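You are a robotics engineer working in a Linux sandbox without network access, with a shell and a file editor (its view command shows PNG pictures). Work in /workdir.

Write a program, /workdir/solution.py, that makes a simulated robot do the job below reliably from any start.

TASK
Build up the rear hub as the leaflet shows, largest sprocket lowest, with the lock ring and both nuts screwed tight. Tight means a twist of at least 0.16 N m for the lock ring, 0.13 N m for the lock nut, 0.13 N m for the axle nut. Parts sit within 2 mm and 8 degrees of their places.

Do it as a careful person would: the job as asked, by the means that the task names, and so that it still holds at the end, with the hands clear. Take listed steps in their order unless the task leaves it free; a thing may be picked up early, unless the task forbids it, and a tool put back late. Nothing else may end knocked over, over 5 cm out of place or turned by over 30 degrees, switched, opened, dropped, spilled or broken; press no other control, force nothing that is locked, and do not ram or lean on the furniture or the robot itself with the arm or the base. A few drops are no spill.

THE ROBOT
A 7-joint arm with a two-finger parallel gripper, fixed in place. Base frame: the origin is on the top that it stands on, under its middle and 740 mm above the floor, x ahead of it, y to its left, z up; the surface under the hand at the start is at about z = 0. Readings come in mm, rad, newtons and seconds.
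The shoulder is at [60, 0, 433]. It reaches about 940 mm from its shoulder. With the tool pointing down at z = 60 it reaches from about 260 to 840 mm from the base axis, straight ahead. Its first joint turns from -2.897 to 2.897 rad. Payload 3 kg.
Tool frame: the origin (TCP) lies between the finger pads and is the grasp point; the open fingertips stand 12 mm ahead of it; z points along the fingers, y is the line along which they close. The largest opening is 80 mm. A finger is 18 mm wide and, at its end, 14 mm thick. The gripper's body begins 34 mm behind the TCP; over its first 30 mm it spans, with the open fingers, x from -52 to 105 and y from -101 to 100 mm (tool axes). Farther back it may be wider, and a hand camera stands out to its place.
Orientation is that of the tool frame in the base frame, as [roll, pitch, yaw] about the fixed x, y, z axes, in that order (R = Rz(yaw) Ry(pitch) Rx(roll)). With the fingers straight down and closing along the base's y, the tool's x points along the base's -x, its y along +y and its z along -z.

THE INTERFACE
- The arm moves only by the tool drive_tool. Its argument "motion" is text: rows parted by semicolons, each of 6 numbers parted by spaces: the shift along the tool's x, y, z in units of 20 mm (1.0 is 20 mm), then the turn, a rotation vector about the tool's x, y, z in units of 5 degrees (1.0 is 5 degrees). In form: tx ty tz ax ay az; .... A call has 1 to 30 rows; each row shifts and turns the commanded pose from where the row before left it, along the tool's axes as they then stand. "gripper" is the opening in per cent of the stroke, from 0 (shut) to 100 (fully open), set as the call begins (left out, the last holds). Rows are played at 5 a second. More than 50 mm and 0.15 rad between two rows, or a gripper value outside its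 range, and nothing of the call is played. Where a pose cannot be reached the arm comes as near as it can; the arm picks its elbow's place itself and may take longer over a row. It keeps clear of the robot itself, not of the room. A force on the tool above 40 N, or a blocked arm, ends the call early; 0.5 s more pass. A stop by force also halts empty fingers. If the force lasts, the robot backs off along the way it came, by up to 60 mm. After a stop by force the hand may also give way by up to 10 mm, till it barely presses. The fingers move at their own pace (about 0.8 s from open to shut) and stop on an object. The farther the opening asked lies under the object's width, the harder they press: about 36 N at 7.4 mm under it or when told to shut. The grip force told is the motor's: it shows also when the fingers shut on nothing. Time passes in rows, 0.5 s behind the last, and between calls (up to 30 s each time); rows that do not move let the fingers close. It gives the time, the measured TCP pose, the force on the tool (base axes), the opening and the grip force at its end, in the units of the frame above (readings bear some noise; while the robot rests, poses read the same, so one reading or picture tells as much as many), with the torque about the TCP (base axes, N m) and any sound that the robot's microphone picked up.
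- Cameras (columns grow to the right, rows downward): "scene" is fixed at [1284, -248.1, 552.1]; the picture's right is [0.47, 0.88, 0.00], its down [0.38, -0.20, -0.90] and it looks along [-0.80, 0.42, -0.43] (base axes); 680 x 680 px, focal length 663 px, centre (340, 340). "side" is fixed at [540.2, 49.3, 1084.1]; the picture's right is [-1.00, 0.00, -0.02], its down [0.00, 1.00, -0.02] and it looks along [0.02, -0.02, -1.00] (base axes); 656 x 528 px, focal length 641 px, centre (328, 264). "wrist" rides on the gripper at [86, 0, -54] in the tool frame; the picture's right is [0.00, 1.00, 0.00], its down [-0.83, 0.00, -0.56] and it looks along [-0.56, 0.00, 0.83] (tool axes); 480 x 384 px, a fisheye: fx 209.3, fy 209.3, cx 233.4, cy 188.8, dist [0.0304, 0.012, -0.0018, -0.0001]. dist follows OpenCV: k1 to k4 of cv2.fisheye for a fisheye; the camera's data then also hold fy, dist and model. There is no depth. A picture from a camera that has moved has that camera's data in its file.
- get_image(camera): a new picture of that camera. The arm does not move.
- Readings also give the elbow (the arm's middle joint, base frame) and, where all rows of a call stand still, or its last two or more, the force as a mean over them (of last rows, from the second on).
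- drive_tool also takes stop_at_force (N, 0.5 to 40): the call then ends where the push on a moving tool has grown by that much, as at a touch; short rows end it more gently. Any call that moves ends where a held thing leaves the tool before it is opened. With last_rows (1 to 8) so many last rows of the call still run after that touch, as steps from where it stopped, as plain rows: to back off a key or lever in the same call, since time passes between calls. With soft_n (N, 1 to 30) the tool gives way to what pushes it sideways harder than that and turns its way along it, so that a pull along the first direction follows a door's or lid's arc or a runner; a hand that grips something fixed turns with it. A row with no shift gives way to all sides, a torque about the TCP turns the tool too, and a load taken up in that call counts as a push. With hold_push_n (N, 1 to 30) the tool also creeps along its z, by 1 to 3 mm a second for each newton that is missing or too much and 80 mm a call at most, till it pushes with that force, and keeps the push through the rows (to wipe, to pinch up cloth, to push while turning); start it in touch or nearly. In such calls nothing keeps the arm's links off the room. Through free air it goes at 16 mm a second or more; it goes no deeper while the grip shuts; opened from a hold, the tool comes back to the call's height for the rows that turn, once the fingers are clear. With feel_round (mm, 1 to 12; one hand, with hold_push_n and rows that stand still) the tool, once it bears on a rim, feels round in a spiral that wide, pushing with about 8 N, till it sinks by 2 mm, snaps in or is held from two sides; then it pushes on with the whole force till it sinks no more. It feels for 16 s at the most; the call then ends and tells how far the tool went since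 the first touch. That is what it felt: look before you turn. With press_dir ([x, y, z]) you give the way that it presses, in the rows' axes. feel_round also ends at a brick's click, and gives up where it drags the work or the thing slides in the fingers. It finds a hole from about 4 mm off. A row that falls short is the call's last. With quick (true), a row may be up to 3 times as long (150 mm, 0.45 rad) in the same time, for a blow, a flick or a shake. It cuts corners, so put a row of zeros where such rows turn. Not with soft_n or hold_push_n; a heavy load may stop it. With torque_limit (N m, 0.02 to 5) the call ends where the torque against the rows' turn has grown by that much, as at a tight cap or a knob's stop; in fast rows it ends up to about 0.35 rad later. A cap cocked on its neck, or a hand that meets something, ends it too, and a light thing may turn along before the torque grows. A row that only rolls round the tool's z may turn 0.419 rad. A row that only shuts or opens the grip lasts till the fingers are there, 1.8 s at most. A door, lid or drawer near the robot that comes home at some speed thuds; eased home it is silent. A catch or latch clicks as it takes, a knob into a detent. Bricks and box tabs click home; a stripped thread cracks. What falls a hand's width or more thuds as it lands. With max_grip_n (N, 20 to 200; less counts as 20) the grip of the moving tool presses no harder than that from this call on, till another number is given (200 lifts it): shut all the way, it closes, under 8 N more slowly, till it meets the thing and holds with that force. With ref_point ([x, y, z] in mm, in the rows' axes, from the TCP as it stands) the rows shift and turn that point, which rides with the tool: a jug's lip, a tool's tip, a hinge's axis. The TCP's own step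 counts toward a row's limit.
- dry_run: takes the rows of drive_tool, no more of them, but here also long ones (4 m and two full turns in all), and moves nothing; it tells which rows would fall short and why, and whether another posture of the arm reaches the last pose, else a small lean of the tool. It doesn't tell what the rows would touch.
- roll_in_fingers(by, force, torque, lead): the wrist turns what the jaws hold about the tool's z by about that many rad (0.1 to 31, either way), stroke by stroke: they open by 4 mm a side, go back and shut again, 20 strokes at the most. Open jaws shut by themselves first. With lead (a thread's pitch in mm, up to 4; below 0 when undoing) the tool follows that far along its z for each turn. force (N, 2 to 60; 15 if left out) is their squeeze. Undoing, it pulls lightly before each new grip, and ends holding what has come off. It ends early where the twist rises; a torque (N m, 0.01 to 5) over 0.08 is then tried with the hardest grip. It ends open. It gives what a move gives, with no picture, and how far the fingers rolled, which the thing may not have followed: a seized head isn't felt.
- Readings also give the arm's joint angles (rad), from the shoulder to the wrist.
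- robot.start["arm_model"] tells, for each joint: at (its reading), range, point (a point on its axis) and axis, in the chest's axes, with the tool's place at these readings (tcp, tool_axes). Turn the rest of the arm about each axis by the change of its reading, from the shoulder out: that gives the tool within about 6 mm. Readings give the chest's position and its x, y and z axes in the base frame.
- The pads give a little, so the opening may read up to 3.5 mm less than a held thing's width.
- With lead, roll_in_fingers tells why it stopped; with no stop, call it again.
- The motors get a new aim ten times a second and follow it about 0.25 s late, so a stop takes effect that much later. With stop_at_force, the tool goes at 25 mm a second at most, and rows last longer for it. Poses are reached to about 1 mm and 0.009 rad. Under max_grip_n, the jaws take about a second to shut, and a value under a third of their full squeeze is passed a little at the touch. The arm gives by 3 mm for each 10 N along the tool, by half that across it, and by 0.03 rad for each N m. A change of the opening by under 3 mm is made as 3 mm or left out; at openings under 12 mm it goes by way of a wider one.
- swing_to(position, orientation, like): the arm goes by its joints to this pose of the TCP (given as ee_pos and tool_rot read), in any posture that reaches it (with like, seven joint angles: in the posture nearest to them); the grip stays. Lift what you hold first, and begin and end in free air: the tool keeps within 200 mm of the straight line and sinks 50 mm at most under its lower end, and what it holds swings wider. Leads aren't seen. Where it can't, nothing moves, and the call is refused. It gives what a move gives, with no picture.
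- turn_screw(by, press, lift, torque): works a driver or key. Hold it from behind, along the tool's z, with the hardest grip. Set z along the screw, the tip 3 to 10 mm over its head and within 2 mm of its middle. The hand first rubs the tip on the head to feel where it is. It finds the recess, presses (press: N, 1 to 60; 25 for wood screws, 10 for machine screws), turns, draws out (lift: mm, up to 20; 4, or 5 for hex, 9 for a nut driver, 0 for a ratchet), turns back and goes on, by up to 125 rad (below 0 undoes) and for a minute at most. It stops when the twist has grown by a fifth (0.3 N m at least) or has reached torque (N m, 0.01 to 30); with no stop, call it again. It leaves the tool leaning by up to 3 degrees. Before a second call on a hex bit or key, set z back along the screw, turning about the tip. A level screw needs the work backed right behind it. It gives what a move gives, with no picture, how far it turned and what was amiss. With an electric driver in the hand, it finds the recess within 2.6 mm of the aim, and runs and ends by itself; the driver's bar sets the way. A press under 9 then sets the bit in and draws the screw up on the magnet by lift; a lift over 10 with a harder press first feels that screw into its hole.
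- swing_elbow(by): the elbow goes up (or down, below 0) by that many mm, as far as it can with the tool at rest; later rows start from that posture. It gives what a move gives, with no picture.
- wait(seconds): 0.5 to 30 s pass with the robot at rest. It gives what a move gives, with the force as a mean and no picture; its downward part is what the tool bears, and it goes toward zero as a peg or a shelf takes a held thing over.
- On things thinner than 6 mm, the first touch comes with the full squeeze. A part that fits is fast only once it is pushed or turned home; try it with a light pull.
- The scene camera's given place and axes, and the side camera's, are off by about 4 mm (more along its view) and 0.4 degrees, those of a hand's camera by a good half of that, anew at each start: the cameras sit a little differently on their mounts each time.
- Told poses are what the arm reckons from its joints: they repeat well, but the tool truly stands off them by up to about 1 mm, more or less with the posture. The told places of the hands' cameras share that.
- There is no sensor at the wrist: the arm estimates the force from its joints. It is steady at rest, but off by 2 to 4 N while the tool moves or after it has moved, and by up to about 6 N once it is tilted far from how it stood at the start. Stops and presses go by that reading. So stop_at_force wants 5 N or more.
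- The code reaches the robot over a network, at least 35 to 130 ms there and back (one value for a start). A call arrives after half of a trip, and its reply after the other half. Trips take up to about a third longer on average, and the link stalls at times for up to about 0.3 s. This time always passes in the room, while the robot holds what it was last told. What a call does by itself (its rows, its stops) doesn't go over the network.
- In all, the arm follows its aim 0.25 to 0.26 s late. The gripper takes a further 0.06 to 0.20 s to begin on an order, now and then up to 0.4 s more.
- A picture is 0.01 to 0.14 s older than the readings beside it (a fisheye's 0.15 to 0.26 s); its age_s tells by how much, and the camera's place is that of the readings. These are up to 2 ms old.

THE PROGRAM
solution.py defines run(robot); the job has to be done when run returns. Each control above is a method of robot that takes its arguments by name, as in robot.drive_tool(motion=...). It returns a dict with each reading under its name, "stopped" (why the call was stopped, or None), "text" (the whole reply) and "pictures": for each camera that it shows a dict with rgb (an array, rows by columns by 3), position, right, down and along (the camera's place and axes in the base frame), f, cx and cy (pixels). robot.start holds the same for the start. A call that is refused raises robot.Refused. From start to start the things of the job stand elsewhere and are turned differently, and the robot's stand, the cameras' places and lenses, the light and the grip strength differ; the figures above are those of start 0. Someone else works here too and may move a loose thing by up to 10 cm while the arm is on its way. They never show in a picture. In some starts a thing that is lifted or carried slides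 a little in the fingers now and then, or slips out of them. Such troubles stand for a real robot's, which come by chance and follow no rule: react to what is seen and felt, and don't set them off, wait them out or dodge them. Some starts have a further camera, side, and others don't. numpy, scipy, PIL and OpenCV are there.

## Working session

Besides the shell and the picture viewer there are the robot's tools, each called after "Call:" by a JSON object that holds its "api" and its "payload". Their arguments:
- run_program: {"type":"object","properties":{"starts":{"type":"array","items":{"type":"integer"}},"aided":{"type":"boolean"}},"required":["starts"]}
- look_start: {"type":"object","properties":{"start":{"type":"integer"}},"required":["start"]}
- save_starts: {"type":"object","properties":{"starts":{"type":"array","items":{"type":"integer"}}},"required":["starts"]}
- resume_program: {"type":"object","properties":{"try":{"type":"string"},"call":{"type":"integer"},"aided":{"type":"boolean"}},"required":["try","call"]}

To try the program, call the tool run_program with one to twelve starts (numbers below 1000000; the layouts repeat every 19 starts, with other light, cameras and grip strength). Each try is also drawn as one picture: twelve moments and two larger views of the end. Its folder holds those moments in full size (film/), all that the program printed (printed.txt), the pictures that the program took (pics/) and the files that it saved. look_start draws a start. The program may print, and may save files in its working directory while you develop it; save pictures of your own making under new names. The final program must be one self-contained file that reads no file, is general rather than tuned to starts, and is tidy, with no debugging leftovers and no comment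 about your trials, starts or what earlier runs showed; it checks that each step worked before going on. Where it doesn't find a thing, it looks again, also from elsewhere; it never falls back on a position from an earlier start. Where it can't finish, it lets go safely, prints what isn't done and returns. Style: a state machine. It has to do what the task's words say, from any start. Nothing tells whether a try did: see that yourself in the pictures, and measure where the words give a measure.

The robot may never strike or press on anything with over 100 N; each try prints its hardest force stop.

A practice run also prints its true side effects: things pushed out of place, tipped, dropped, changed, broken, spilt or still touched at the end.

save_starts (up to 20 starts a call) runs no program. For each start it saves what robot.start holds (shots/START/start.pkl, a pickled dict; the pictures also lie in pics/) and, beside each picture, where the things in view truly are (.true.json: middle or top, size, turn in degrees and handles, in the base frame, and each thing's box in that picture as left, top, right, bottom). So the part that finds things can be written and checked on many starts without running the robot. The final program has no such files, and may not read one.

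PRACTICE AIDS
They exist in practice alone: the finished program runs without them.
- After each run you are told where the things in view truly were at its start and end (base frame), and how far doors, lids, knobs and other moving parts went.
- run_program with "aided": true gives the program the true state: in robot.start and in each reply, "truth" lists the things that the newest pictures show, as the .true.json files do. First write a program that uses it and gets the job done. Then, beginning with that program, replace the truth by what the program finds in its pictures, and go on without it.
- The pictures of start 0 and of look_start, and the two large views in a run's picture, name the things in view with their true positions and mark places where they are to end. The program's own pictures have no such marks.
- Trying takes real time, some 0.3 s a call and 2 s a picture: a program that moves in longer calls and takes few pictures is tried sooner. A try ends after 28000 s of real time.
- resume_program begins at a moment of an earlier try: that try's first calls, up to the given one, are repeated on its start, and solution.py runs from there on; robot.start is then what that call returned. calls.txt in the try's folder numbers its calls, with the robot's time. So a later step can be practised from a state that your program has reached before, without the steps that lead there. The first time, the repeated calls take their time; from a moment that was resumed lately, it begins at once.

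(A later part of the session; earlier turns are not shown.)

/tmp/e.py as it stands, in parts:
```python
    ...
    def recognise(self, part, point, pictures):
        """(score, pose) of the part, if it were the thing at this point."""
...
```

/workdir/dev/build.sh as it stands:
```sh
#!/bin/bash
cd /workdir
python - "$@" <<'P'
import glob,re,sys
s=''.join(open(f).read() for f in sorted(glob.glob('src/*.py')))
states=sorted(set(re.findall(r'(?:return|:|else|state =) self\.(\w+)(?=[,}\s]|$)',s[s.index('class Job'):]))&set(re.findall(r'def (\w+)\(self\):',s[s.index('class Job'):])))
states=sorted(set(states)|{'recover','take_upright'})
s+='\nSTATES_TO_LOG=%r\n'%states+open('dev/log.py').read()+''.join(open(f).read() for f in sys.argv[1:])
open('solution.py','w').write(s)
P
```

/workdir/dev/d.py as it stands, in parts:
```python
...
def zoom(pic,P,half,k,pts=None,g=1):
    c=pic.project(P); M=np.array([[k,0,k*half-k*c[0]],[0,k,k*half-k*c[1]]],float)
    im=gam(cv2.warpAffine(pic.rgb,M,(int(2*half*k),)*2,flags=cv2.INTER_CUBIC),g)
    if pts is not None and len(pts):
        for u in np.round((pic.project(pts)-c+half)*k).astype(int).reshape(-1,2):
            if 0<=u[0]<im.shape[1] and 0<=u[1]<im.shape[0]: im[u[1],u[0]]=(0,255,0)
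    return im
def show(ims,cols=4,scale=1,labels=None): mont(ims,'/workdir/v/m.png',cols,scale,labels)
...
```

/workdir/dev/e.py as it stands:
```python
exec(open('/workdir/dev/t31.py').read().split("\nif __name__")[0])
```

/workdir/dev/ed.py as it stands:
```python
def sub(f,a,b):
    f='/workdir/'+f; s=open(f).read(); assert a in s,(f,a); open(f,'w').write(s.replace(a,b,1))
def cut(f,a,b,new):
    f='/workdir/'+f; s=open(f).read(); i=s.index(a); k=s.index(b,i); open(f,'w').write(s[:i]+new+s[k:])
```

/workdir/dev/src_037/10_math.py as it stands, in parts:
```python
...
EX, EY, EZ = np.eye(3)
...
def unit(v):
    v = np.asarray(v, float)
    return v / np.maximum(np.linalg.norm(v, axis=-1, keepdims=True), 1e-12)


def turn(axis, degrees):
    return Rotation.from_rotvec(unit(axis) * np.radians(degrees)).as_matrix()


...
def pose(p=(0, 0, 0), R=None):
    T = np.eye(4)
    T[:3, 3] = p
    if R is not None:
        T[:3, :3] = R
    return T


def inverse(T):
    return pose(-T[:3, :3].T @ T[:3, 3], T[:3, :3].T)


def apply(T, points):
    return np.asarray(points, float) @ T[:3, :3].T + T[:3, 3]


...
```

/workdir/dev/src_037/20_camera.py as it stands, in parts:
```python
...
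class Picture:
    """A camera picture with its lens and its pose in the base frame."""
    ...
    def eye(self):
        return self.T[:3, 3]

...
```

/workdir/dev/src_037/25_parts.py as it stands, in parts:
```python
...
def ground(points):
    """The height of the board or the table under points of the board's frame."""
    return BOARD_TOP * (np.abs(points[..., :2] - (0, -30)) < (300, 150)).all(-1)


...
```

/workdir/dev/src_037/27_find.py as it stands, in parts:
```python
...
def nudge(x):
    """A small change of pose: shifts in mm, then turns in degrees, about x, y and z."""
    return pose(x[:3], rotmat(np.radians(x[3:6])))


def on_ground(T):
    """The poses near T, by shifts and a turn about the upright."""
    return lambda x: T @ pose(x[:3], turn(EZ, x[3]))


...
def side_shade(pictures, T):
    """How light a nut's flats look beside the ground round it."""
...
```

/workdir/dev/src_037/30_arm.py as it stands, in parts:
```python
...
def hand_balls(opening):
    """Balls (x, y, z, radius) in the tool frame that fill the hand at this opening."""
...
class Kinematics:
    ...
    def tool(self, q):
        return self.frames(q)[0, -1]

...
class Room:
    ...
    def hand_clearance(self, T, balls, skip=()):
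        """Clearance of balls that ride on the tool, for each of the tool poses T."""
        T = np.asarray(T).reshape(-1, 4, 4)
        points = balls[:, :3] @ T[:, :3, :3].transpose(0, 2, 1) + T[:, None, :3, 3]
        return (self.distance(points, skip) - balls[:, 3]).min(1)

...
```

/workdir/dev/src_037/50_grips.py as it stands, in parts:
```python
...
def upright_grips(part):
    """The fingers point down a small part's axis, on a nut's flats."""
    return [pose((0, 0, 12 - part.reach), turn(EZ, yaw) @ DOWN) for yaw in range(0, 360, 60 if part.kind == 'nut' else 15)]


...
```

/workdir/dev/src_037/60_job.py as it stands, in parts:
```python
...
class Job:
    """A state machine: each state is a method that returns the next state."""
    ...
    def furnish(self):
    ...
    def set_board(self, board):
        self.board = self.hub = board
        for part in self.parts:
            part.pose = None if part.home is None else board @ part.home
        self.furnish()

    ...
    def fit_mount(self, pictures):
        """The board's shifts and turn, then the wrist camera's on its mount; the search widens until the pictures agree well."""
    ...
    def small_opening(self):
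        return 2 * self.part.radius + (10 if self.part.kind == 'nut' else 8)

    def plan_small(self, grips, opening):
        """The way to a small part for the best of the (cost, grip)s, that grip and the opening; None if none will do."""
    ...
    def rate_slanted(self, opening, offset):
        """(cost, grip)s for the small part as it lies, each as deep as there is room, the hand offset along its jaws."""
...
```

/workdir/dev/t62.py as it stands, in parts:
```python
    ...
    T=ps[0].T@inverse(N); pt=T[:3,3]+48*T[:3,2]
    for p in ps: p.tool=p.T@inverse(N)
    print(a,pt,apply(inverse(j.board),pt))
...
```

```bash
cd /workdir && sed -i 's/for p in ps: p.tool=p.T@inverse(N)/for p in ps: p.tool=p.T@inverse(N); p.opening=50/' dev/t62.py && python dev/t62.py 2>&1 | grep -v "flat\|other\|either"; sed -n 25,100p src/25_parts.py
```

```text
488 [ 310.69 -314.23   16.04] [  87.74 -122.65   16.04]
== lock ring 0.1844781508518454 [ 307.75 -320.6    26.4 ] 0.042654660346223824 
== dust seal 0.28256043874293413 [ 309.88 -312.75    8.55] 0.9861957086441465 
== axle sleeve 0.2610509845433538 [ 307.32 -311.19   14.  ] 0.9999999999997393 
== washer 0.3035414121502488 [ 311.88 -312.85   10.94] 0.9786329121289611 
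== axle nut 0.7466021594317398 [ 309.99 -313.57   12.5 ] 0.999999999999823 1.1567608159083502
[np.float64(93.33333333333333), np.float64(65.66666666666666), np.float64(83.66666666666666)]
[np.float64(64.83333333333334), np.float64(72.66666666666666), np.float64(128.33333333333331)]
492 [ 361.3  -268.78    7.56] [  84.09 -190.58    7.56]
== lock ring 0.1965317100604675 [ 363.39 -267.84   23.87] -0.6384027570315842 
== dust seal 0.16841102151843873 [ 361.08 -269.26   19.59] 0.6378842820475671 
== axle sleeve 0.2018621231993514 [ 358.46 -267.7     4.4 ] 0.7646519416137917 
== washer 0.2621320234267149 [ 360.8  -267.9     3.24] 0.9287361814244546 
== axle nut 0.41249260573569896 [ 357.83 -268.43    3.95] 0.9929050633332874 0.5483222591362126
[np.float64(4.5), np.float64(50.0), np.float64(46.666666666666664)]
[np.float64(50.5), np.float64(50.16666666666667), np.float64(35.5)]
    middle = (bore, (low + high) / 2)
    return Shape(*solids).lathe(middle, (bore, low), *outside, (bore, high), middle)


def nut_shape(height):
    shape = Shape(tube(8.5, -height / 2, height / 2, 5.2))
    return shape.prism(circle(9.85, 0, 6), -height / 2, height / 2, True).prism(circle(5.3)[::-1], -height / 2, height / 2)


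def sprocket_shape(teeth):
    pitch = 6.35 / np.sin(np.pi / teeth)
    phase = np.array([-0.4, -0.3, -0.2, -0.12, -0.04, 0.04, 0.12, 0.2, 0.3, 0.4, 0.5])
    rise = np.interp(np.abs(phase), [0.04, 0.12, 0.2, 0.3, 0.4, 0.5], [2.0, 0.9, -0.9, -2.8, -3.7, -3.9])
    shape = Shape().prism(repeated(teeth, phase * 360 / teeth, pitch + rise), -0.9, 0.9)
    shape.prism(repeated(9, [9, 9, 20, 31, 31, 40], [16.4, 17.6, 17.6, 17.6, 16.4, 16.4])[::-1], -0.9, 0.9)
    if teeth > 18:
        shape.holes(9, pitch - 13.9, 4.8, -0.9, 0.9, 20)
    elif teeth == 18:
        shape.holes(9, 25.1, 2.7, -0.9, 0.9, 20)
    return shape, pitch + 1.6


def hub_shape():
    shape = Shape(box((-55, -42, 9), (55, 42, 36)), box((-25.5, -15, 36), (25.5, 15, 52)), tube(13, 52, 120),
                  tube(28.5, 68.5, 71), tube(28.5, 119, 121), tube(22, 121, 126.5), tube(16.2, 126, RIM, 15.1),
                  tube(15.1, 126, 152), tube(8.4, 152, COLLAR), tube(4.7, COLLAR, TIP))
    shape.prism(rectangle(54.6, 41.5), 9.5, 35.7, True).prism(rectangle(25.5, 15), 37, 52, True)
    shape.lathe((0, 70.4), (28.4, 70.4), (28.4, 70.6), (0, 70.6)).holes(18, 25, 1.1, 70.9, 71)
    shape.lathe((0, 120.3), (28.4, 120.3), (28.4, 120.5), (0, 120.5)).holes(18, 25, 1.1, 120.7, 120.8)
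    shape.lathe((16.1, RIM - 1), (16.1, RIM), (15.1, RIM), (15.1, 155)).lathe((17.1, 130), (17.1, 158))
    shape.lathe((8.4, 153), (8.4, COLLAR), (0, COLLAR)).lathe((4.6, COLLAR + 1), (4.6, TIP - 2))
    return shape.lathe((4.0, TIP - 1), (4.0, TIP - 0.3), (0, TIP - 0.3))


class Part:
    """One part of the kit: its seat is the height of its origin on the finished hub."""

    def __init__(self, name, kind, shape, radius, seat, home=None, below=0.9, above=None, **facts):
        self.name, self.kind, self.shape, self.radius, self.seat, self.home = name, kind, shape, radius, seat, home
        self.below, self.above = below, below if above is None else above
        self.solids = shape.solids or [tube(radius, -self.below, self.above, 16.4)]
        self.teeth, self.look, self.twist, self.reach, self.soft = map(facts.get, ('teeth', 'look', 'twist', 'reach', 'soft'))
        self.disc, self.small = kind in ('plate', 'cog'), kind in ('ring', 'nut')
        self.spins = np.arange(-3, 4) * 180 / self.teeth if self.teeth else (-10, 0, 10) if self.disc else (0,)
        self.pose, self.phase, self.tight = None, 0.0, 0.0
        self.trust, self.shade = 0.0, 0.0


def kit():
    """The parts in the leaflet's order; home is the pose of a part's holder on the board."""
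    guard = Shape().prism(circle(62, 0, 120), -1, 1).prism(circle(17.6, 0, 60)[::-1], -1, 1).holes(12, 44, 5.4, -1, 1)
    parts = [Part('spoke guard', 'plate', guard, 62, 128.0, pose((-175, 95, 71), STANDING), 1.0)]
    slots = ((28, -205, 45), (24, -140, -2), (21, -225, -42), (18, -130, -78), (16, -225, -110), (14, -130, -145), (12, -215, -160))
    for i, (teeth, x, y) in enumerate(slots):
        shape, radius = sprocket_shape(teeth)
        parts.append(Part('%d tooth sprocket' % teeth, 'plate' if radius > 39 else 'cog', shape, radius, 129.9 + 4.95 * i,
                          pose((x, y, 9 + radius), STANDING), teeth=teeth))
        if i < 6:
            parts.append(Part('spacer %d' % (i + 1), 'spacer', ring_shape(17.7, (20.4, -1.5), (20.4, 1.5)), 20.5,
                              132.4 + 4.95 * i, pose((110 + 75 * (i % 3), 78 - 75 * (i // 3), 26.5)), 1.5, look='red'))
    lock_ring = ring_shape(11.6, (14.7, -8.5), (14.7, -3.1), (19.8, -3.1), (19.8, 3.1))
    seal = ring_shape(5.3, (13.9, -2.4), (13.9, 2.4), (9.9, 5.3))
    return parts + [
        Part('lock ring', 'ring', lock_ring, 19.8, 164.2, None, 8.5, 3.1, look='gold', twist=0.16, reach=1.5),
        Part('dust seal', 'ring', seal, 13.9, 170.9, None, 2.4, 5.3, look='black', reach=0.5, soft=True),
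        Part('axle sleeve', 'ring', ring_shape(5.5, (8.35, -5.5), (8.35, 5.5)), 8.35, 182.0, None, 5.5, look='grey', reach=2.5),
        Part('lock nut', 'nut', nut_shape(8), 8.5, 191.4, None, 4.0, look='grey', twist=0.13, reach=2.0),
        Part('washer', 'ring', ring_shape(5.4, (10.9, -1), (10.9, 1)), 10.9, 196.5, pose((185, -140, 19.5)), 1.0,
             look='grey', reach=3.0),
        Part('axle nut', 'nut', nut_shape(8), 8.5, 201.5, None, 4.0, look='grey', twist=0.13, reach=2.0)]


def leaflet_shape():
    return Shape().prism(np.add(rectangle(211, 149), (0, 154)), -0.1, 0.1)
```

View /workdir/v/m.png

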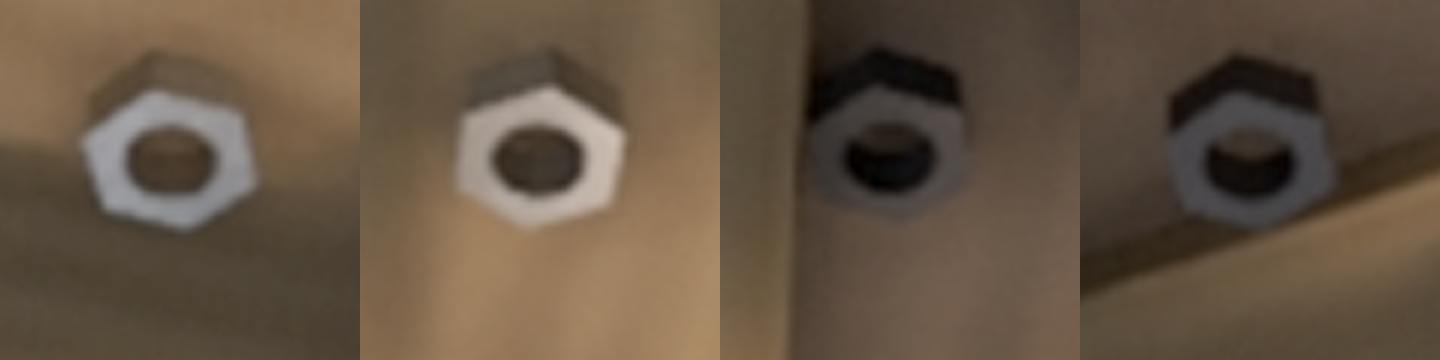

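```bash
cd /workdir && cat runs/037_start157/pics/488_wrist.json; grep -n "class Picture" -A40 src/20_camera.py | head -70; grep -n "def look" -A22 src/*.py | head -60
```

```text
{"position": [353.7, -239.3, 117.7], "right": [0.8672, -0.4981, 0.0002], "down": [-0.4107, -0.7145, 0.5664], "along": [-0.282, -0.4913, -0.8241], "f": 209.3, "cx": 233.4, "cy": 188.8, "fy": 209.3, "dist": [0.0304, 0.012, -0.0018, -0.0001], "model": "fisheye", "age_s": 0.216}13:class Picture:
14-    """A camera picture with its lens and its pose in the base frame."""
15-
16-    def __init__(self, data):
17-        self.rgb = np.asarray(data['rgb'], np.uint8)
18-        self.T = camera_pose(data)
19-        self.f = np.array([data['f'], data.get('fy') or data['f']], float)
20-        self.centre = np.array([data['cx'], data['cy']], float)
21-        self.dist = list(data['dist']) if data.get('model') == 'fisheye' else None
22-        self.tool = self.opening = None
23-
24-    @property
25-    def eye(self):
26-        return self.T[:3, 3]
27-
28-    def _bend(self, angle):
29-        return angle * np.polyval(self.dist[::-1] + [1], angle ** 2)
30-
31-    def project(self, points):
32-        X = (np.asarray(points, float) - self.eye) @ self.T[:3, :3]
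33-        if self.dist is None:
34-            return X[..., :2] / np.maximum(X[..., 2:], 1e-3) * self.f + self.centre
35-        r = np.linalg.norm(X[..., :2], axis=-1, keepdims=True) + 1e-9
36-        return X[..., :2] / r * self._bend(np.minimum(np.arctan2(r, X[..., 2:]), 1.6)) * self.f + self.centre
37-
38-    def rays(self, pixels):
39-        xy = (np.asarray(pixels, float) - self.centre) / self.f
40-        r = np.linalg.norm(xy, axis=-1, keepdims=True) + 1e-9
41-        if self.dist is None:
42-            angle = np.arctan(r)
43-        else:
44-            table = np.linspace(0, 1.6, 400)
45-            angle = np.interp(r, self._bend(table), table)
46-        return np.concatenate([xy / r * np.sin(angle), np.cos(angle)], -1) @ self.T[:3, :3].T
47-
48-    def at_height(self, pixels, z):
49-        rays = self.rays(pixels)
50-        return self.eye + rays * (z - self.eye[2]) / np.minimum(rays[..., 2:], -1e-3)
51-
52-    def holds(self, pixels, border=4):
53-        """Whether the pixels lie within the picture and, for a fisheye, within its circle."""
src/40_motion.py:27:    def look(self, camera='wrist'):
src/40_motion.py-28-        picture = Picture(self.robot.get_image(camera=camera)['pictures'][camera])
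src/40_motion.py-29-        if camera == 'wrist':
src/40_motion.py-30-            picture.tool, picture.T = self.T, self.T @ self.mount
src/40_motion.py-31-        picture.opening = self.opening
src/40_motion.py-32-        return picture
src/40_motion.py-33-
src/40_motion.py-34-    def drive(self, *poses, step=45.0, rest=0, opening=None, **options):
src/40_motion.py-35-        """Go along straight lines through the poses; tells whether the way was cut short."""
src/40_motion.py-36-        way = [self.aim]
src/40_motion.py-37-        for T in poses:
src/40_motion.py-38-            start = way[-1]
src/40_motion.py-39-            far, angle = gap(start, T)
src/40_motion.py-40-            rolls = far < 1e-3 and np.linalg.norm(start[:3, 2] - T[:3, 2]) < 1e-5
src/40_motion.py-41-            count = int(max(far / step, angle / (0.41 if rolls else 0.14))) + 1
src/40_motion.py-42-            way += [between(start, T, (i + 1) / count) for i in range(count)]
src/40_motion.py-43-        way += [way[-1]] * rest
src/40_motion.py-44-        if opening is not None:
src/40_motion.py-45-            options['gripper'] = float(np.clip(opening / 0.8, 0, 100))
src/40_motion.py-46-        for first in range(0, len(way) - 1, 30):
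src/40_motion.py-47-            part = way[first:first + 31]
src/40_motion.py-48-            steps = [inverse(a) @ b for a, b in zip(part, part[1:])]
src/40_motion.py-49-            rows = [np.r_[D[:3, 3] / 20, np.degrees(rotvec(D[:3, :3])) / 5] for D in steps]
--
src/60_job.py:283:    def look_twice(self, poses):
src/60_job.py-284-        self.arm.go(poses)
src/60_job.py-285-        first = self.arm.look()
src/60_job.py-286-        self.arm.approach(poses[1])
src/60_job.py-287-        return [first, self.arm.look()]
src/60_job.py-288-
src/60_job.py-289-    def resting(self, part, point, R):
src/60_job.py-290-        """The pose in which the part, turned so, rests on the board or the table at this point."""
src/60_job.py-291-        edges = apply(inverse(self.board), point * (1, 1, 0) + part.shape.sharp[:, 0] @ R.T)
src/60_job.py-292-        return pose((*point[:2], (ground(edges) - edges[:, 2]).max() - 0.3), R)
src/60_job.py-293-
src/60_job.py-294-    def is_borne(self, part, T):
src/60_job.py-295-        """Whether the part could lie so: on the ground, and propped up if it is aslant."""
src/60_job.py-296-        edges = apply(T, part.shape.sharp[:, 0])
src/60_job.py-297-        apart = self.room.distance(edges, (part.name,))
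src/60_job.py-298-        touching = edges[apart < 2.0, 2]
src/60_job.py-299-        aslant = 0.25 < abs(T[2, 2]) < 0.975
src/60_job.py-300-        return apart.min() > -3 and len(touching) > 0 and (not aslant or np.ptp(touching) > 4)
src/60_job.py-301-
src/60_job.py-302-    def recognise(self, part, point, pictures):
src/60_job.py-303-        """(score, pose) of the part, if it were the thing at this point."""
src/60_job.py-304-        blockers = [self.blockers(picture, part.name) for picture in pictures]
src/60_job.py-305-
--
src/60_job.py:391:    def look_round(self, centre, sides):
src/60_job.py-392-        """Pictures of a place on the bench from these sides of the board, and from above."""
src/60_job.py-393-        pictures = []
src/60_job.py-394-        for out in [self.board[:3, :3] @ heading(side) for side in sides] + [0 * EZ]:
src/60_job.py-395-            eyes = [centre + far * out + height * EZ for far, height in ((120, 150), (110, 190), (80, 240), (30, 290))]
src/60_job.py-396-            try:
src/60_job.py-397-                pictures.append(self.arm.view(centre, eyes if out.any() else eyes[1:]))
src/60_job.py-398-            except Trouble:
src/60_job.py-399-                continue
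src/60_job.py-400-        if not pictures:
src/60_job.py-401-            raise Trouble('the arm can not look at the bench')
src/60_job.py-402-        return pictures
```

```bash
cd /workdir && cat > dev/t63.py <<'E'
exec(open('/workdir/dev/e.py').read())
import json
start=int(sys.argv[1]); r=f'/workdir/runs/037_start{start}/pics/'
N=pose((86,0,-54),np.column_stack([[0,1,0],unit([-.826,0,-.563]),unit([-.563,0,.826])]))
class R: Refused=Exception; start=cam.start(157%19)
j=Job(R); N=j.arm.mount.copy()
def load(n,op=80):
    f=r+f'{n}_wrist.json'
    d=json.load(open(f)); d['rgb']=cv2.imread(f[:-4]+'png')[...,::-1]; p=Picture(d); p.tool=p.T@inverse(N); p.opening=op; p.T=p.tool@j.arm.mount; return p
j.set_board(pose((286,-463,0),turn(EZ,135)))
ps=[load(n) for n in (9,11,13,16)]
fit=j.fit_mount(ps); print(fit)
j.arm.mount=N@nudge(fit.x[4:]); j.set_board(on_ground(j.board)(fit.x))
j.stack=[p for p in j.parts[:14]]; j.furnish(); j.part=j.parts[14]
ims=[];labels=[]
for a,b in ((469,471),(476,478),(480,482),(488,490),(492,494),(590,592),(598,600),(629,631)):
    ps=[load(n,50) for n in (a,b)]
    # the point both tools aim at
    A=sum(np.eye(3)-np.outer(p.tool[:3,2],p.tool[:3,2]) for p in ps)
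    T=ps[0].tool
    pt=min((T[:3,3]+h*T[:3,2] for h in (48,80,130)),key=lambda q:abs(q[2]-12))
    print(a,pt,apply(inverse(j.board),pt))
    for cand in j.parts[-6:]:
        if cand.name=='lock nut': continue
        s,T=j.recognise(cand,pt,ps); print('==',cand.name,round(s,3),T[:3,3],round(T[2,2],3), side_shade(ps,T) if cand.kind=='nut' else '')
        if cand.kind=='nut': ims+=[zoom(p,pt,40,3.5,None,.75) for p in ps]; labels+=[str(a),str(b)]
show(ims,4,1,labels)
E
time python dev/t63.py 157 2>&1 | grep -v "flat\|other\|either"
```

```text
Traceback (most recent call last):
  File "/workdir/dev/t63.py", line 11, in <module>
    ps=[load(n) for n in (9,11,13,16)]
        ~~~~^^^
  File "/workdir/dev/t63.py", line 9, in load
    d=json.load(open(f)); d['rgb']=cv2.imread(f[:-4]+'png')[...,::-1]; p=Picture(d); p.tool=p.T@inverse(N); p.opening=op; p.T=p.tool@j.arm.mount; return p
                ~~~~^^^
FileNotFoundError: [Errno 2] No such file or directory: '/workdir/runs/037_start157/pics/9_wrist.json'
real	0m0.504s
user	0m0.644s
sys	0m0.059s
```

View /workdir/v/m.png

```text
The path /workdir/v/m.png does not exist. Please provide a valid path.
```

```bash
cd /workdir && sed -i "s/f'{n}_wrist.json'/f'{n:03d}_wrist.json'/" dev/t63.py && time python dev/t63.py 157 2>&1 | grep -v "flat\|other\|either"
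```

```text
<__main__.Fit object at 0x7f5f96ed92b0>
469 [ 431.72 -337.88    7.18] [ -12.56 -190.41    7.2 ]
== lock ring 0.167 [ 433.03 -336.45   25.31] -0.509 
== dust seal 0.245 [ 431.58 -338.75   16.18] 0.507 
== axle sleeve 0.174 [ 429.27 -337.69   14.31] 0.512 
== washer 0.024 [ 430.82 -340.85    9.48] 1.0 
== axle nut 0.155 [ 431.57 -341.72   15.18] 0.509 0.8989902632527947
476 [ 299.48 -204.37    7.07] [ 175.35 -190.9     7.09]
== lock ring 0.629 [ 297.87 -204.78   12.45] 0.91 
== dust seal 0.291 [ 299.46 -205.25   10.16] 0.882 
== axle sleeve 0.286 [ 299.12 -205.14   12.08] 0.682 
== washer 0.371 [ 298.53 -204.23   14.63] 0.843 
== axle nut 0.193 [ 300.04 -206.83    9.07] 0.98 0.8061079545454547
480 [ 206.18 -281.1    15.71] [186.8  -70.64  15.74]
== lock ring 0.199 [ 208.21 -281.1    22.65] -0.675 
== dust seal 0.56 [ 209.21 -280.02   10.88] 1.0 
== axle sleeve 0.156 [ 211.34 -280.73   18.39] 0.663 
== washer 0.29 [ 205.6  -278.5     9.48] 1.0 
== axle nut 0.159 [ 204.66 -277.38   16.74] 0.661 0.3203571428571429
488 [ 311.3  -314.23   15.78] [  89.15 -121.76   15.8 ]
== lock ring 0.192 [ 311.27 -315.7    27.38] 0.035 
== dust seal 0.344 [ 310.3  -312.59   11.35] 0.984 
== axle sleeve 0.525 [ 310.38 -313.15   13.98] 1.0 
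== washer 0.294 [ 312.21 -313.02   13.77] 0.976 
== axle nut 0.817 [ 310.45 -313.55   12.48] 1.0 0.6881234019165053
492 [ 361.41 -268.17    7.3 ] [  86.45 -189.77    7.33]
== lock ring 0.194 [ 360.61 -269.35   23.82] 0.649 
== dust seal 0.281 [ 364.08 -268.73   13.91] 0.642 
== axle sleeve 0.358 [ 360.29 -268.56    5.18] 1.0 
== washer 0.315 [ 359.12 -269.05    3.52] 0.877 
== axle nut 0.645 [ 360.66 -268.6    12.48] 1.0 0.6982621848028432
590 [ 123.86 -488.14    6.87] [ 98.16 133.77   6.89]
== lock ring 0.342 [ 125.53 -487.82   22.94] -0.437 
== dust seal 0.13 [ 123.6  -489.53   12.  ] 0.909 
== axle sleeve 0.0 [ 123.86 -488.14    5.18] 1.0 
== washer 0.079 [ 124.69 -487.82    7.99] 0.756 
== axle nut 0.031 [ 124.19 -487.67   10.4 ] 0.69 0.5307695521390374
598 [ 118.69 -283.06   16.08] [247.14  -7.25  16.1 ]
== lock ring 0.149 [ 114.14 -284.21   19.38] 0.666 
== dust seal 0.126 [ 119.77 -282.63   20.14] 0.616 
== axle sleeve 0.084 [ 115.47 -279.16   23.11] 0.092 
== washer 0.088 [ 121.4  -279.65   16.72] 0.619 
== axle nut 0.089 [ 114.62 -281.24   17.  ] 0.63 0.462345736724009
629 [ 490.61 -366.85    6.88] [ -74.64 -211.7     6.91]
== lock ring 0.153 [ 489.53 -368.7    14.81] -0.669 
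== dust seal 0.187 [ 490.21 -367.52    9.24] 0.692 
== axle sleeve 0.654 [ 487.45 -367.08    5.18] 1.0 
== washer 0.238 [ 487.21 -365.28    6.01] 0.682 
== axle nut 0.443 [ 487.5  -367.26    3.68] 1.0 0.9262626262626261
real	1m52.296s
user	2m0.416s
sys	0m0.968s
```

View /workdir/v/m.png

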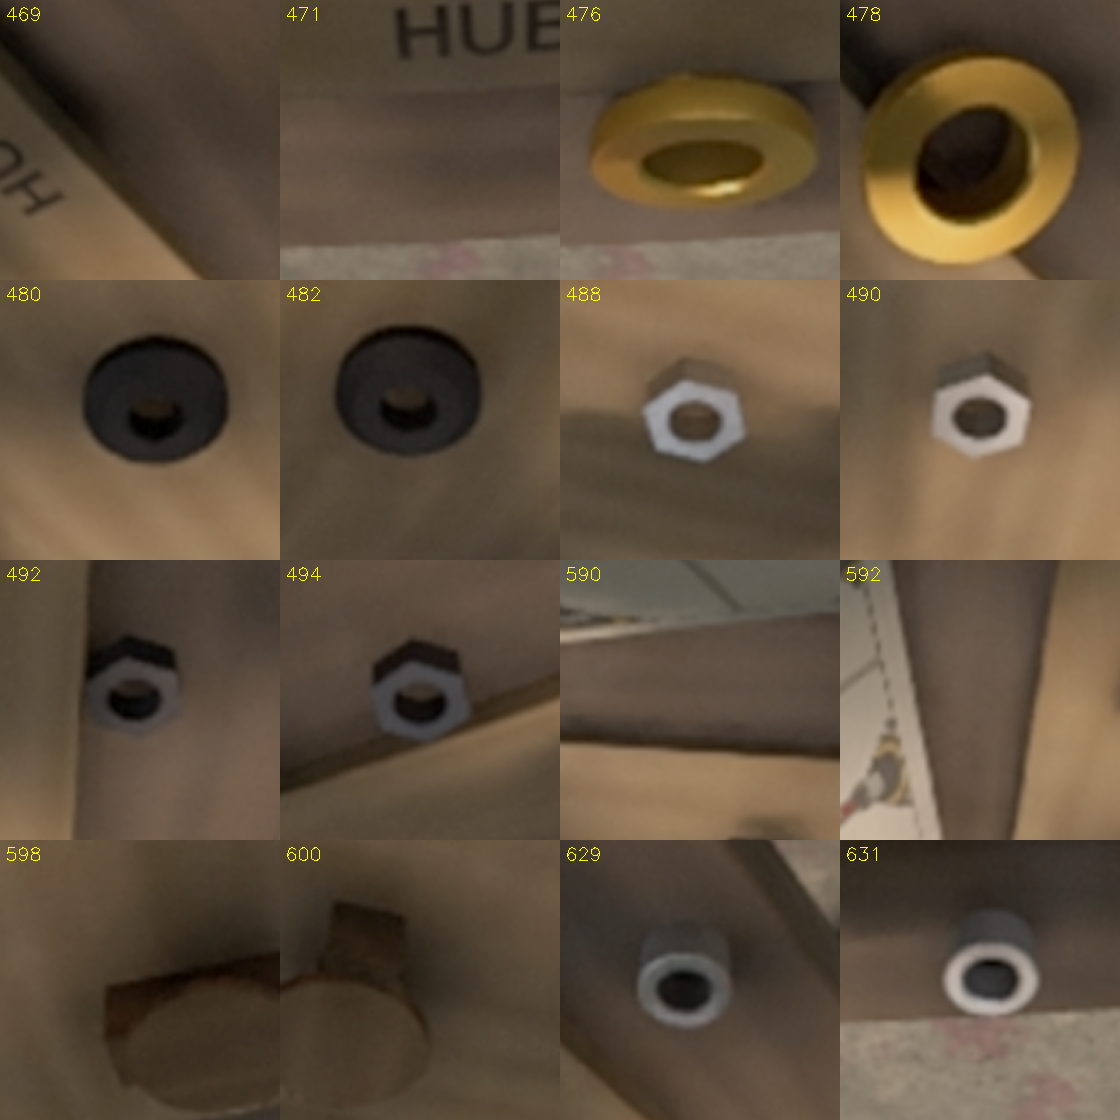

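```bash
cd /workdir && grep -n "def ground" -A8 src/*.py; grep -n "resting(" src/*.py; for d in runs/0{1,2,3}*; do [ -f $d/log.txt ] || continue; s=$(grep " shade " $d/log.txt | awk '{printf "%.2f ",$NF}'); [ -n "$s" ] && echo "$(basename $d): $s"; done | tail -75 | column -c 200; ls dev/x*.py; head -30 dev/x1[01].py
```

```text
src/25_parts.py:106:def ground(points):
src/25_parts.py-107-    """The height of the board or the table under points of the board's frame."""
src/25_parts.py-108-    return BOARD_TOP * (np.abs(points[..., :2] - (0, -30)) < (300, 150)).all(-1)
src/25_parts.py-109-
src/25_parts.py-110-
src/25_parts.py-111-def holders(parts):
src/25_parts.py-112-    """The posts and slotted blocks on the board, in its frame."""
src/25_parts.py-113-    solids = []
src/25_parts.py-114-    for part in parts:
src/60_job.py:289:    def resting(self, part, point, R):
src/60_job.py:319:        starts = [self.resting(part, point, R @ S) for R in leans for S in spins[::2]]
src/60_job.py:321:            starts += [shifted(T, up * EZ) for T in starts[::3] + [self.resting(part, point, np.eye(3))] for up in (8, 16)]
src/60_job.py:324:        flat, = best(fit_from(self.resting(part, p, S), (3, 3, 0.7, 0.01, 0.01, spin))
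src/60_job.py:329:            return flat[0], self.resting(part, flat[1][:3, 3], flat[1][:3, :3])
src/60_job.py:1192:            self.spots.insert(0, (1.0, part.look, self.resting(part, self.last[:3, 3], np.eye(3))[:3, 3]))
src/60_job.py:1201:            lying = self.resting(part, apply(self.board, (x, y + 20, 0)), turn(EZ, yaw) @ (arm.T @ self.held)[:3, :3])
dev/x.py
dev/x1.py
dev/x10.py
dev/x11.py
dev/x12.py
dev/x2.py
dev/x3.py
dev/x4.py
dev/x5.py
dev/x6.py
dev/x7.py
dev/x8.py
dev/x9.py
dev/xr.py
==> dev/x10.py <==

_run=run
def run(robot):
    seed=int(np.asarray(robot.start['pictures']['scene']['rgb']).sum())%100000; rng=np.random.default_rng(seed)
    names=[p.name for p in kit()]; drops=set(rng.choice(names[:14],3,replace=False)); move=Arm.move
    aside={rng.choice(names[1:])} if rng.random()<.5 else set(); push={rng.choice(names[14:18])} if not aside else set()
    print('drops',sorted(map(str,drops)),'aside',*aside,'shove',*push)
    def descend(a,*poses,**k):
        j=_J['job']; part=j.part
        if k.get('step')!=25 or j.held is None or part.name not in drops or len(poses)!=2: return move(a,*poses,**k)
        drops.discard(part.name); T=shifted(between(poses[0],poses[1],rng.uniform(0,.7)),np.r_[rng.normal(0,2,2),0]); move(a,T,step=25)
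        if j.is_pinched(): a.grip(9); a.move(a.aim@pose((0,0,-30)),step=40)
        else: a.drive(rest=4,opening=min(80,a.opening+8)); a.move(shifted(a.aim,25*EZ))
        a.grip(0,3)
        note('DROP',part.name); raise Trouble('dropped on purpose')
    Arm.move=descend
    for n in ('thread_plate','thread_ring','onto_axle'):
        def g(j,f=getattr(Job,n)):
            if j.part.name in aside: aside.clear(); j.setbacks+=1; return j.put_aside
            return f(j)
        setattr(Job,n,g)
    def up(j,f=Job.take_upright):
        if j.part.name in push: push.clear(); return j.shove
        return f(j)
    Job.take_upright=up; _J['tmax']=3600
    _run(robot)

==> dev/x11.py <==

def _flips(j):
    G=globals(); normal=standing_pose; mode={'down':False}
    def sp(part,grip,balls):
        if not mode['down']: return normal(part,grip,balls)
        F=pose(R=turn(grip[:3,1],180))
        class P: below,above=part.above,part.below; shape=Shape()
        P.shape.sharp=part.shape.sharp@F[:3,:3].T
        return normal(P,F@grip,balls)
    G['standing_pose']=sp
    j.survey(); j.calibrate(); by={p.name:p for p in j.parts}
    def drive_until(state,done):
        j.steps=j.presses=0
        for _ in range(40):
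            if state==j.fetch and j.part.pose is not None and done(): return True
            if state==j.take_upright and mode['down']: state=j.take_slanted
            try: state=state()
            except (Trouble,j.arm.robot.Refused) as t: note('TROUBLE',t); j.setbacks+=1; state=j.recover
            if state in (j.carry,j.onto_axle): state=j.stand_up
            if j.setbacks>3 or j.presses>3: return False
    for name in ('dust seal','lock ring'):
        j.part=by[name]; j.setbacks=j.scans=j.misses=j.width=0; j.last=j.part.pose
        for down in (True,False):
            mode['down']=down
            ok=drive_until(j.fetch,lambda:j.part.pose[2,2]*(-1 if down else 1)>.99)
            note('RESULT',name,down,ok,j.presses,j.setbacks); print(name,'down' if down else 'up',ok,'puts',j.presses,'setbacks',j.setbacks)
            if not ok: break
        if j.held is not None: return
run=_experiment(_flips)bash: column: command not found
```

```bash
cd /workdir && for d in runs/0{1,2,3}*; do [ -f $d/log.txt ] || continue; s=$(grep " shade " $d/log.txt | awk '{printf "%.2f ",$NF}'); [ -n "$s" ] && echo -n "$(basename $d | sed s/_start/:/) $s| "; done; echo; grep -n "_experiment" -A22 dev/log.py | head -60; cat dev/ed.py
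```

```text
016:21 0.67 0.25 | 016:24 0.65 0.29 | 016:32 0.67 0.16 | 016:37 0.62 0.17 | 017:20 0.22 0.86 | 017:24 0.67 | 017:37 0.58 0.18 | 018:38 0.80 0.46 1.34 0.78 | 018:40 0.59 0.25 | 018:41 0.68 0.36 | 018:43 0.65 0.19 | 018:44 0.77 | 018:45 0.58 3.61 0.42 | 018:47 0.65 0.22 | 018:48 0.55 0.19 | 018:50 0.69 0.27 | 018:53 0.86 | 018:54 0.83 0.19 | 018:56 0.72 0.19 | 020:57 0.71 0.30 | 020:58 0.89 0.20 | 020:61 0.48 0.79 0.19 | 020:63 0.72 0.24 0.66 | 020:65 0.63 0.27 0.15 | 020:74 0.58 0.21 0.18 0.18 0.18 0.18 0.18 0.17 0.18 0.18 0.18 0.18 0.17 0.18 0.18 0.18 0.17 0.18 0.18 | 020:75 0.21 0.19 0.72 0.71 | 029:100 0.72 0.12 | 029:101 0.20 0.97 0.85 | 029:102 0.32 1.71 0.67 | 029:104 0.75 0.24 | 029:105 0.87 0.38 | 029:106 0.67 0.17 | 029:107 0.58 0.27 0.71 | 029:108 0.55 0.11 | 029:109 0.75 0.60 0.21 | 029:111 0.85 0.10 | 030:112 0.60 0.29 0.21 | 030:114 0.66 0.33 | 030:115 0.96 0.22 | 030:116 0.77 0.26 | 030:117 0.73 0.21 0.68 | 030:118 1.00 0.50 0.20 | 030:122 0.69 0.26 | 030:124 0.62 0.35 | 030:126 0.70 0.24 0.61 | 030:127 0.59 0.13 | 030:129 0.20 0.72 | 032:130 0.86 0.20 0.18 | 032:131 0.60 0.19 0.19 0.20 | 032:133 0.82 0.29 | 032:135 0.80 0.30 | 032:136 0.91 0.22 0.66 | 032:137 0.48 0.76 | 032:138 0.65 0.19 0.22 | 032:141 0.71 0.25 0.20 | 033:131 0.70 0.20 | 033:133 0.79 0.31 | 033:136 0.96 0.21 | 033:137 0.49 0.88 | 033:139 0.59 0.35 0.85 | 033:141 0.62 0.29 | 034:131 0.69 0.21 | 034:133 0.80 0.23 | 034:136 0.79 0.47 | 034:137 0.49 0.80 | 034:139 0.73 0.51 | 034:141 0.66 0.24 | 
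106:def _experiment(f,path=None):
107-    def run(robot):
108-        _J['t0']=time.time()
109-        if path and 'arm_model' not in robot.start:
110-            st=pickle.load(open('/workdir/shots/%s/start.pkl'%(int(path.split('start')[1].split('/')[0])%19),'rb'))
111-            s=dict(st); s.update({k:v for k,v in robot.start.items() if k!='pictures'})
112-        else: s=robot.start
113-        c=_Counting(robot); c.start=s
114-        if 'wrist' not in s.get('pictures',{}): s['pictures']=pickle.load(open('/workdir/shots/0/start.pkl','rb'))['pictures']
115-        j=Job(c); _J['job']=j
116-        if path: _restore(j,path)
117-        try: f(j)
118-        except Exception:
119-            note(traceback.format_exc()); print(traceback.format_exc().split('\n')[-2])
120-    return run
121-def j_limit(j): return j.arm.reply['t']>_J.get('tmax',3600)
def sub(f,a,b):
    f='/workdir/'+f; s=open(f).read(); assert a in s,(f,a); open(f,'w').write(s.replace(a,b,1))
def cut(f,a,b,new):
    f='/workdir/'+f; s=open(f).read(); i=s.index(a); k=s.index(b,i); open(f,'w').write(s[:i]+new+s[k:])
```

```bash
cd /workdir && python - <<'E'
exec(open('dev/ed.py').read())
sub('src/60_job.py','''        """The pose in which the part, turned so, rests on the board or the table at this point."""
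        edges = apply(inverse(self.board), point * (1, 1, 0) + part.shape.sharp[:, 0] @ R.T)
        return pose((*point[:2], (ground(edges) - edges[:, 2]).max() - 0.3), R)
''','''        """The pose in which the part, turned so, rests on the board or the table at this point.
        A part that lies flat is borne by what is under its middle."""
        edges = apply(inverse(self.board), point * (1, 1, 0) + part.shape.sharp[:, 0] @ R.T)
        borne_at = 0.3 * edges + 0.7 * edges.mean(0) if abs(R[2, 2]) > 0.995 else edges
        return pose((*point[:2], (ground(borne_at).max() - edges[:, 2].min()) - 0.3), R) if False else pose((*point[:2], (ground(borne_at) - edges[:, 2]).max() - 0.3), R)
''')
sub('src/60_job.py','''        return pose((*point[:2], (ground(borne_at).max() - edges[:, 2].min()) - 0.3), R) if False else pose(''','''        return pose(''')
E
sed -n 289,296p src/60_job.py
sed -i 's/for a,b in ((469,471).*/for a,b in ((476,478),(488,490),(492,494),(629,631)):/' dev/t63.py
cat >> dev/t63.py <<'E'
ps=[load(n,50) for n in (492,494)]; j.part=nut=j.parts[-3]
s,T=j.recognise(nut,np.array([361.41,-268.17,7.3]),ps); nut.pose=T; j.stack=j.parts[:-3]; j.furnish()
print(apply(inverse(j.board),T[:3,3]), np.degrees(np.arctan2(*(inverse(j.board)@T)[1::-1,0])))
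op=j.small_opening()
print('upright',[round(float(j.room.hand_clearance(T@g,hand_balls(op),(nut.name,))[0]),1) for g in upright_grips(nut)])
g=j.rate_slanted(op,0); print('slanted',len(g),sorted(round(c,2) for c,_ in g)[:8])
plan=j.plan_small(g,op); print(plan and (plan[1],plan[0][2]))
E
time python dev/t63.py 157 2>&1 | grep -v "flat\|other\|either"; grep -n "def upright_grips" -A40 src/50_grips.py
```

```text
    def resting(self, part, point, R):
        """The pose in which the part, turned so, rests on the board or the table at this point.
        A part that lies flat is borne by what is under its middle."""
        edges = apply(inverse(self.board), point * (1, 1, 0) + part.shape.sharp[:, 0] @ R.T)
        borne_at = 0.3 * edges + 0.7 * edges.mean(0) if abs(R[2, 2]) > 0.995 else edges
        return pose((*point[:2], (ground(borne_at) - edges[:, 2]).max() - 0.3), R)

    def is_borne(self, part, T):
<__main__.Fit object at 0x7f1adb675160>
476 [ 299.48 -204.37    7.07] [ 175.35 -190.9     7.09]
== lock ring 0.628 [ 297.87 -204.78   12.45] 0.91 
== dust seal 0.289 [ 299.45 -205.25   10.16] 0.882 
== axle sleeve 0.286 [ 299.12 -205.13   12.07] 0.682 
== washer 0.372 [ 298.51 -204.23   14.68] 0.842 
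== axle nut 0.244 [ 299.42 -204.     13.09] 0.641 0.41790559638213676
488 [ 311.3  -314.23   15.78] [  89.15 -121.76   15.8 ]
== lock ring 0.193 [ 311.37 -315.75   27.34] 0.039 
== dust seal 0.342 [ 310.31 -312.58   11.35] 0.984 
== axle sleeve 0.526 [ 310.38 -313.16   13.98] 1.0 
== washer 0.297 [ 312.27 -313.08   13.67] 0.976 
== axle nut 0.817 [ 310.45 -313.55   12.48] 1.0 0.6881234019165053
492 [ 361.41 -268.17    7.3 ] [  86.45 -189.77    7.33]
== lock ring 0.194 [ 364.45 -267.88   18.36] -0.64 
== dust seal 0.281 [ 364.07 -268.72   13.92] 0.642 
== axle sleeve 0.357 [ 360.28 -268.56    5.18] 1.0 
== washer 0.301 [ 361.38 -268.36    6.62] 0.94 
== axle nut 0.649 [ 360.66 -268.6     3.68] 1.0 0.13440789473684212
629 [ 490.61 -366.85    6.88] [ -74.64 -211.7     6.91]
== lock ring 0.153 [ 489.55 -368.74   14.83] -0.669 
== dust seal 0.194 [ 489.25 -365.75   13.01] -0.034 
== axle sleeve 0.654 [ 487.45 -367.08    5.18] 1.0 
== washer 0.216 [ 489.38 -365.6     7.41] 0.933 
== axle nut 0.443 [ 487.5  -367.26    3.68] 1.0 0.9262626262626261
[  86.67 -188.94    3.7 ] -104.05419456742669
upright [-5.7, -5.7, -5.7, -5.7, -5.7, -5.7]
slanted 45 [np.float64(0.56), np.float64(0.56), np.float64(0.6), np.float64(0.6), np.float64(0.72), np.float64(0.73), np.float64(0.85), np.float64(0.85)]
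(array([[ 0.98,  0.17,  0.  ,  3.45],
       [ 0.17, -0.98,  0.  ,  0.61],
       [ 0.  ,  0.  , -1.  ,  9.5 ],
       [ 0.  ,  0.  ,  0.  ,  1.  ]]), array([[   0.76,    0.65,   -0.  ,  363.31],
       [   0.65,   -0.76,    0.  , -266.31],
       [  -0.  ,   -0.  ,   -1.  ,   13.18],
       [   0.  ,    0.  ,    0.  ,    1.  ]]))
49:def upright_grips(part):
50-    """The fingers point down a small part's axis, on a nut's flats."""
51-    return [pose((0, 0, 12 - part.reach), turn(EZ, yaw) @ DOWN) for yaw in range(0, 360, 60 if part.kind == 'nut' else 15)]
52-
53-
54-def slanted_grips(part):
55-    """Grips across a small part as it lies, with the hand leaning this way and that."""
56-    R = part.pose[:3, :3]
57-    arounds = np.arange(0, 360, 10 if part.kind == 'nut' else 20)
58-    if abs(R[2, 2]) < 0.995:
59-        level = bearing(R[2, :2]) + np.array([90, 270])
60-        arounds = np.r_[level, arounds[np.abs(heading(arounds) @ R[2]) < 0.15]]
61-    grips = []
62-    for y, lean, aside in itertools.product(heading(arounds), range(-48, 49, 8), (0, -3.5, 3.5, -7, 7)):
63-        z = turn(y, lean) @ unit(np.cross(y, np.cross(y, R[2])))
64-        frame = np.column_stack([np.cross(y, z), y, z])
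65-        grips.append(pose(frame @ (aside, 0, -12), frame))
66-    return grips
67-
68-
69-def off_flats(part, grip):
70-    """How far a nut is gripped from across its flats (0) towards across its corners (1)."""
71-    return abs(bearing(grip[:3, 1]) % 60 - 30) / 30 if part.kind == 'nut' else 0.0
72-
73-
74-def pad_overlap(part, grip):
75-    """How many millimetres of a small part's side lie between the pads."""
76-    half = min(part.below, part.above)
77-    x, _, z = apply(inverse(grip), np.linspace(-half, half, 21)[:, None] * EZ).T
78-    return 2 * half * np.mean((np.abs(x) < 7.5) & (z < 11) & (z > -4))
79-
80-
81-def standing_pose(part, grip, balls):
82-    """(cost, tool pose) that sets a gripped part on its base, over the origin of a flat top.
83-    A part that has to be turned over is stood on its rim first: let go from any height, it would roll away."""
84-    out, two_faced = [], part.below == part.above
85-    flips = [np.eye(3)] + [turn(grip[:3, 1], 180)] * two_faced
86-    for flip, tip in itertools.product(flips, [*range(-30, 31, 10)] + [-90, 90] * (not two_faced)):
87-        P = pose(R=turn(grip[:3, 1], tip) @ flip)
88-        hand = (apply(P @ grip, balls[:, :3])[:, 2] - balls[:, 3]).min()
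89-        low = apply(P, part.shape.sharp[::3, 0])[:, 2].min()
real	1m46.245s
user	1m51.827s
sys	0m0.752s
```

```bash
cd /workdir && dev/build.sh && python -c "import ast;ast.parse(open('solution.py').read())"
```

```text
(no output)
```

Call:
{"api": "run_program", "payload": {"starts": [157,145], "aided": true}}

```text
start 157: the program ran to its end; ended at 1632 s after 749 calls; force stops 0; side effects: none; picture: runs/038_start157/film.png
truly, at the start (base frame, mm): spoke guard middle [343.0, -654.0, 71.0], turned 135.0 degrees; twenty-eight tooth sprocket middle [400.0, -640.0, 67.0], turned 135.0 degrees; sprocket spacer middle [154.0, -440.0, 27.0], turned 135.0 degrees; twenty-four tooth sprocket middle [387.0, -561.0, 59.0], turned 135.0 degrees; sprocket spacer middle [101.0, -387.0, 27.0], turned 135.0 degrees; twenty-one tooth sprocket middle [475.0, -592.0, 53.0], turned 135.0 degrees; sprocket spacer middle [48.0, -334.0, 27.0], turned 135.0 degrees; eighteen tooth sprocket middle [434.0, -500.0, 47.0], turned 135.0 degrees; sprocket spacer middle [207.0, -387.0, 27.0], turned 135.0 degrees; sixteen tooth sprocket middle [523.0, -544.0, 43.0], turned 135.0 degrees; sprocket spacer middle [154.0, -334.0, 27.0], turned 135.0 degrees; fourteen tooth sprocket middle [481.0, -452.0, 39.0], turned 135.0 degrees; sprocket spacer middle [101.0, -281.0, 27.0], turned 135.0 degrees; twelve tooth sprocket middle [552.0, -502.0, 35.0], turned 135.0 degrees; dust seal middle [209.0, -279.0, 13.0], turned 135.0 degrees; axle sleeve middle [429.0, -336.0, 6.0], turned -129.0 degrees
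truly, at the end (base frame, mm): spoke guard middle [287.0, -463.0, 128.0], turned -65.0 degrees; twenty-eight tooth sprocket middle [287.0, -463.0, 130.0], turned -65.0 degrees; sprocket spacer middle [286.0, -463.0, 132.0], turned 114.0 degrees; twenty-four tooth sprocket middle [287.0, -463.0, 135.0], turned -65.0 degrees; sprocket spacer middle [286.0, -463.0, 137.0], turned 133.0 degrees; twenty-one tooth sprocket middle [287.0, -463.0, 140.0], turned -65.0 degrees; sprocket spacer middle [287.0, -463.0, 142.0], turned 133.0 degrees; eighteen tooth sprocket middle [286.0, -463.0, 145.0], turned 175.0 degrees; sprocket spacer middle [287.0, -463.0, 147.0], turned 135.0 degrees; sixteen tooth sprocket middle [287.0, -463.0, 150.0], turned -105.0 degrees; sprocket spacer middle [287.0, -463.0, 152.0], turned 135.0 degrees; fourteen tooth sprocket middle [287.0, -463.0, 154.0], turned 175.0 degrees; sprocket spacer middle [287.0, -463.0, 157.0], turned 135.0 degrees; twelve tooth sprocket middle [287.0, -463.0, 159.0], turned 175.0 degrees; dust seal middle [286.0, -463.0, 173.0], turned -134.0 degrees; axle sleeve middle [286.0, -463.0, 182.0], turned -14.0 degrees
The hub is built up. Twists felt: lock ring 0.30 N m, lock nut 0.18 N m, axle nut 0.27 N m.
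stack 20 real 2293

start 145: the program ran to its end; ended at 1598 s after 708 calls; force stops 0; side effects: none; picture: runs/038_start145/film.png
truly, at the start (base frame, mm): spoke guard middle [705.0, -120.0, 71.0], turned -180.0 degrees; twenty-eight tooth sprocket middle [735.0, -70.0, 67.0], turned -180.0 degrees; sprocket spacer middle [420.0, -103.0, 27.0], turned -180.0 degrees; twenty-four tooth sprocket middle [670.0, -23.0, 59.0], turned -180.0 degrees; sprocket spacer middle [345.0, -103.0, 27.0], turned -180.0 degrees; twenty-one tooth sprocket middle [755.0, 17.0, 53.0], turned -180.0 degrees; sprocket spacer middle [270.0, -103.0, 27.0], turned -180.0 degrees; eighteen tooth sprocket middle [660.0, 53.0, 47.0], turned -180.0 degrees; sprocket spacer middle [420.0, -28.0, 27.0], turned -180.0 degrees; sixteen tooth sprocket middle [755.0, 85.0, 43.0], turned 180.0 degrees; sprocket spacer middle [345.0, -28.0, 27.0], turned -180.0 degrees; fourteen tooth sprocket middle [660.0, 120.0, 39.0], turned -180.0 degrees; sprocket spacer middle [270.0, -28.0, 27.0], turned -180.0 degrees; twelve tooth sprocket middle [745.0, 135.0, 35.0], turned -180.0 degrees; dust seal middle [441.0, 70.0, 13.0], turned 169.0 degrees; axle sleeve middle [191.0, 113.0, 6.0], turned 63.0 degrees
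truly, at the end (base frame, mm): spoke guard middle [530.0, -25.0, 128.0], turned 39.0 degrees; twenty-eight tooth sprocket middle [530.0, -25.0, 130.0], turned -21.0 degrees; sprocket spacer middle [530.0, -25.0, 132.0], turned 179.0 degrees; twenty-four tooth sprocket middle [530.0, -25.0, 135.0], turned -21.0 degrees; sprocket spacer middle [530.0, -25.0, 137.0], turned 179.0 degrees; twenty-one tooth sprocket middle [530.0, -25.0, 140.0], turned -140.0 degrees; sprocket spacer middle [530.0, -25.0, 142.0], turned 179.0 degrees; eighteen tooth sprocket middle [530.0, -25.0, 145.0], turned -141.0 degrees; sprocket spacer middle [530.0, -25.0, 147.0], turned 179.0 degrees; sixteen tooth sprocket middle [530.0, -25.0, 149.0], turned -141.0 degrees; sprocket spacer middle [530.0, -25.0, 152.0], turned 180.0 degrees; fourteen tooth sprocket middle [530.0, -25.0, 154.0], turned -141.0 degrees; sprocket spacer middle [530.0, -25.0, 157.0], turned 180.0 degrees; twelve tooth sprocket middle [530.0, -25.0, 159.0], turned -140.0 degrees; dust seal middle [530.0, -25.0, 173.0], turned -100.0 degrees; axle sleeve middle [530.0, -25.0, 182.0], turned -26.0 degrees
The hub is built up. Twists felt: lock ring 0.30 N m, lock nut 0.27 N m, axle nut 0.27 N m.
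stack 20 real 2083
```

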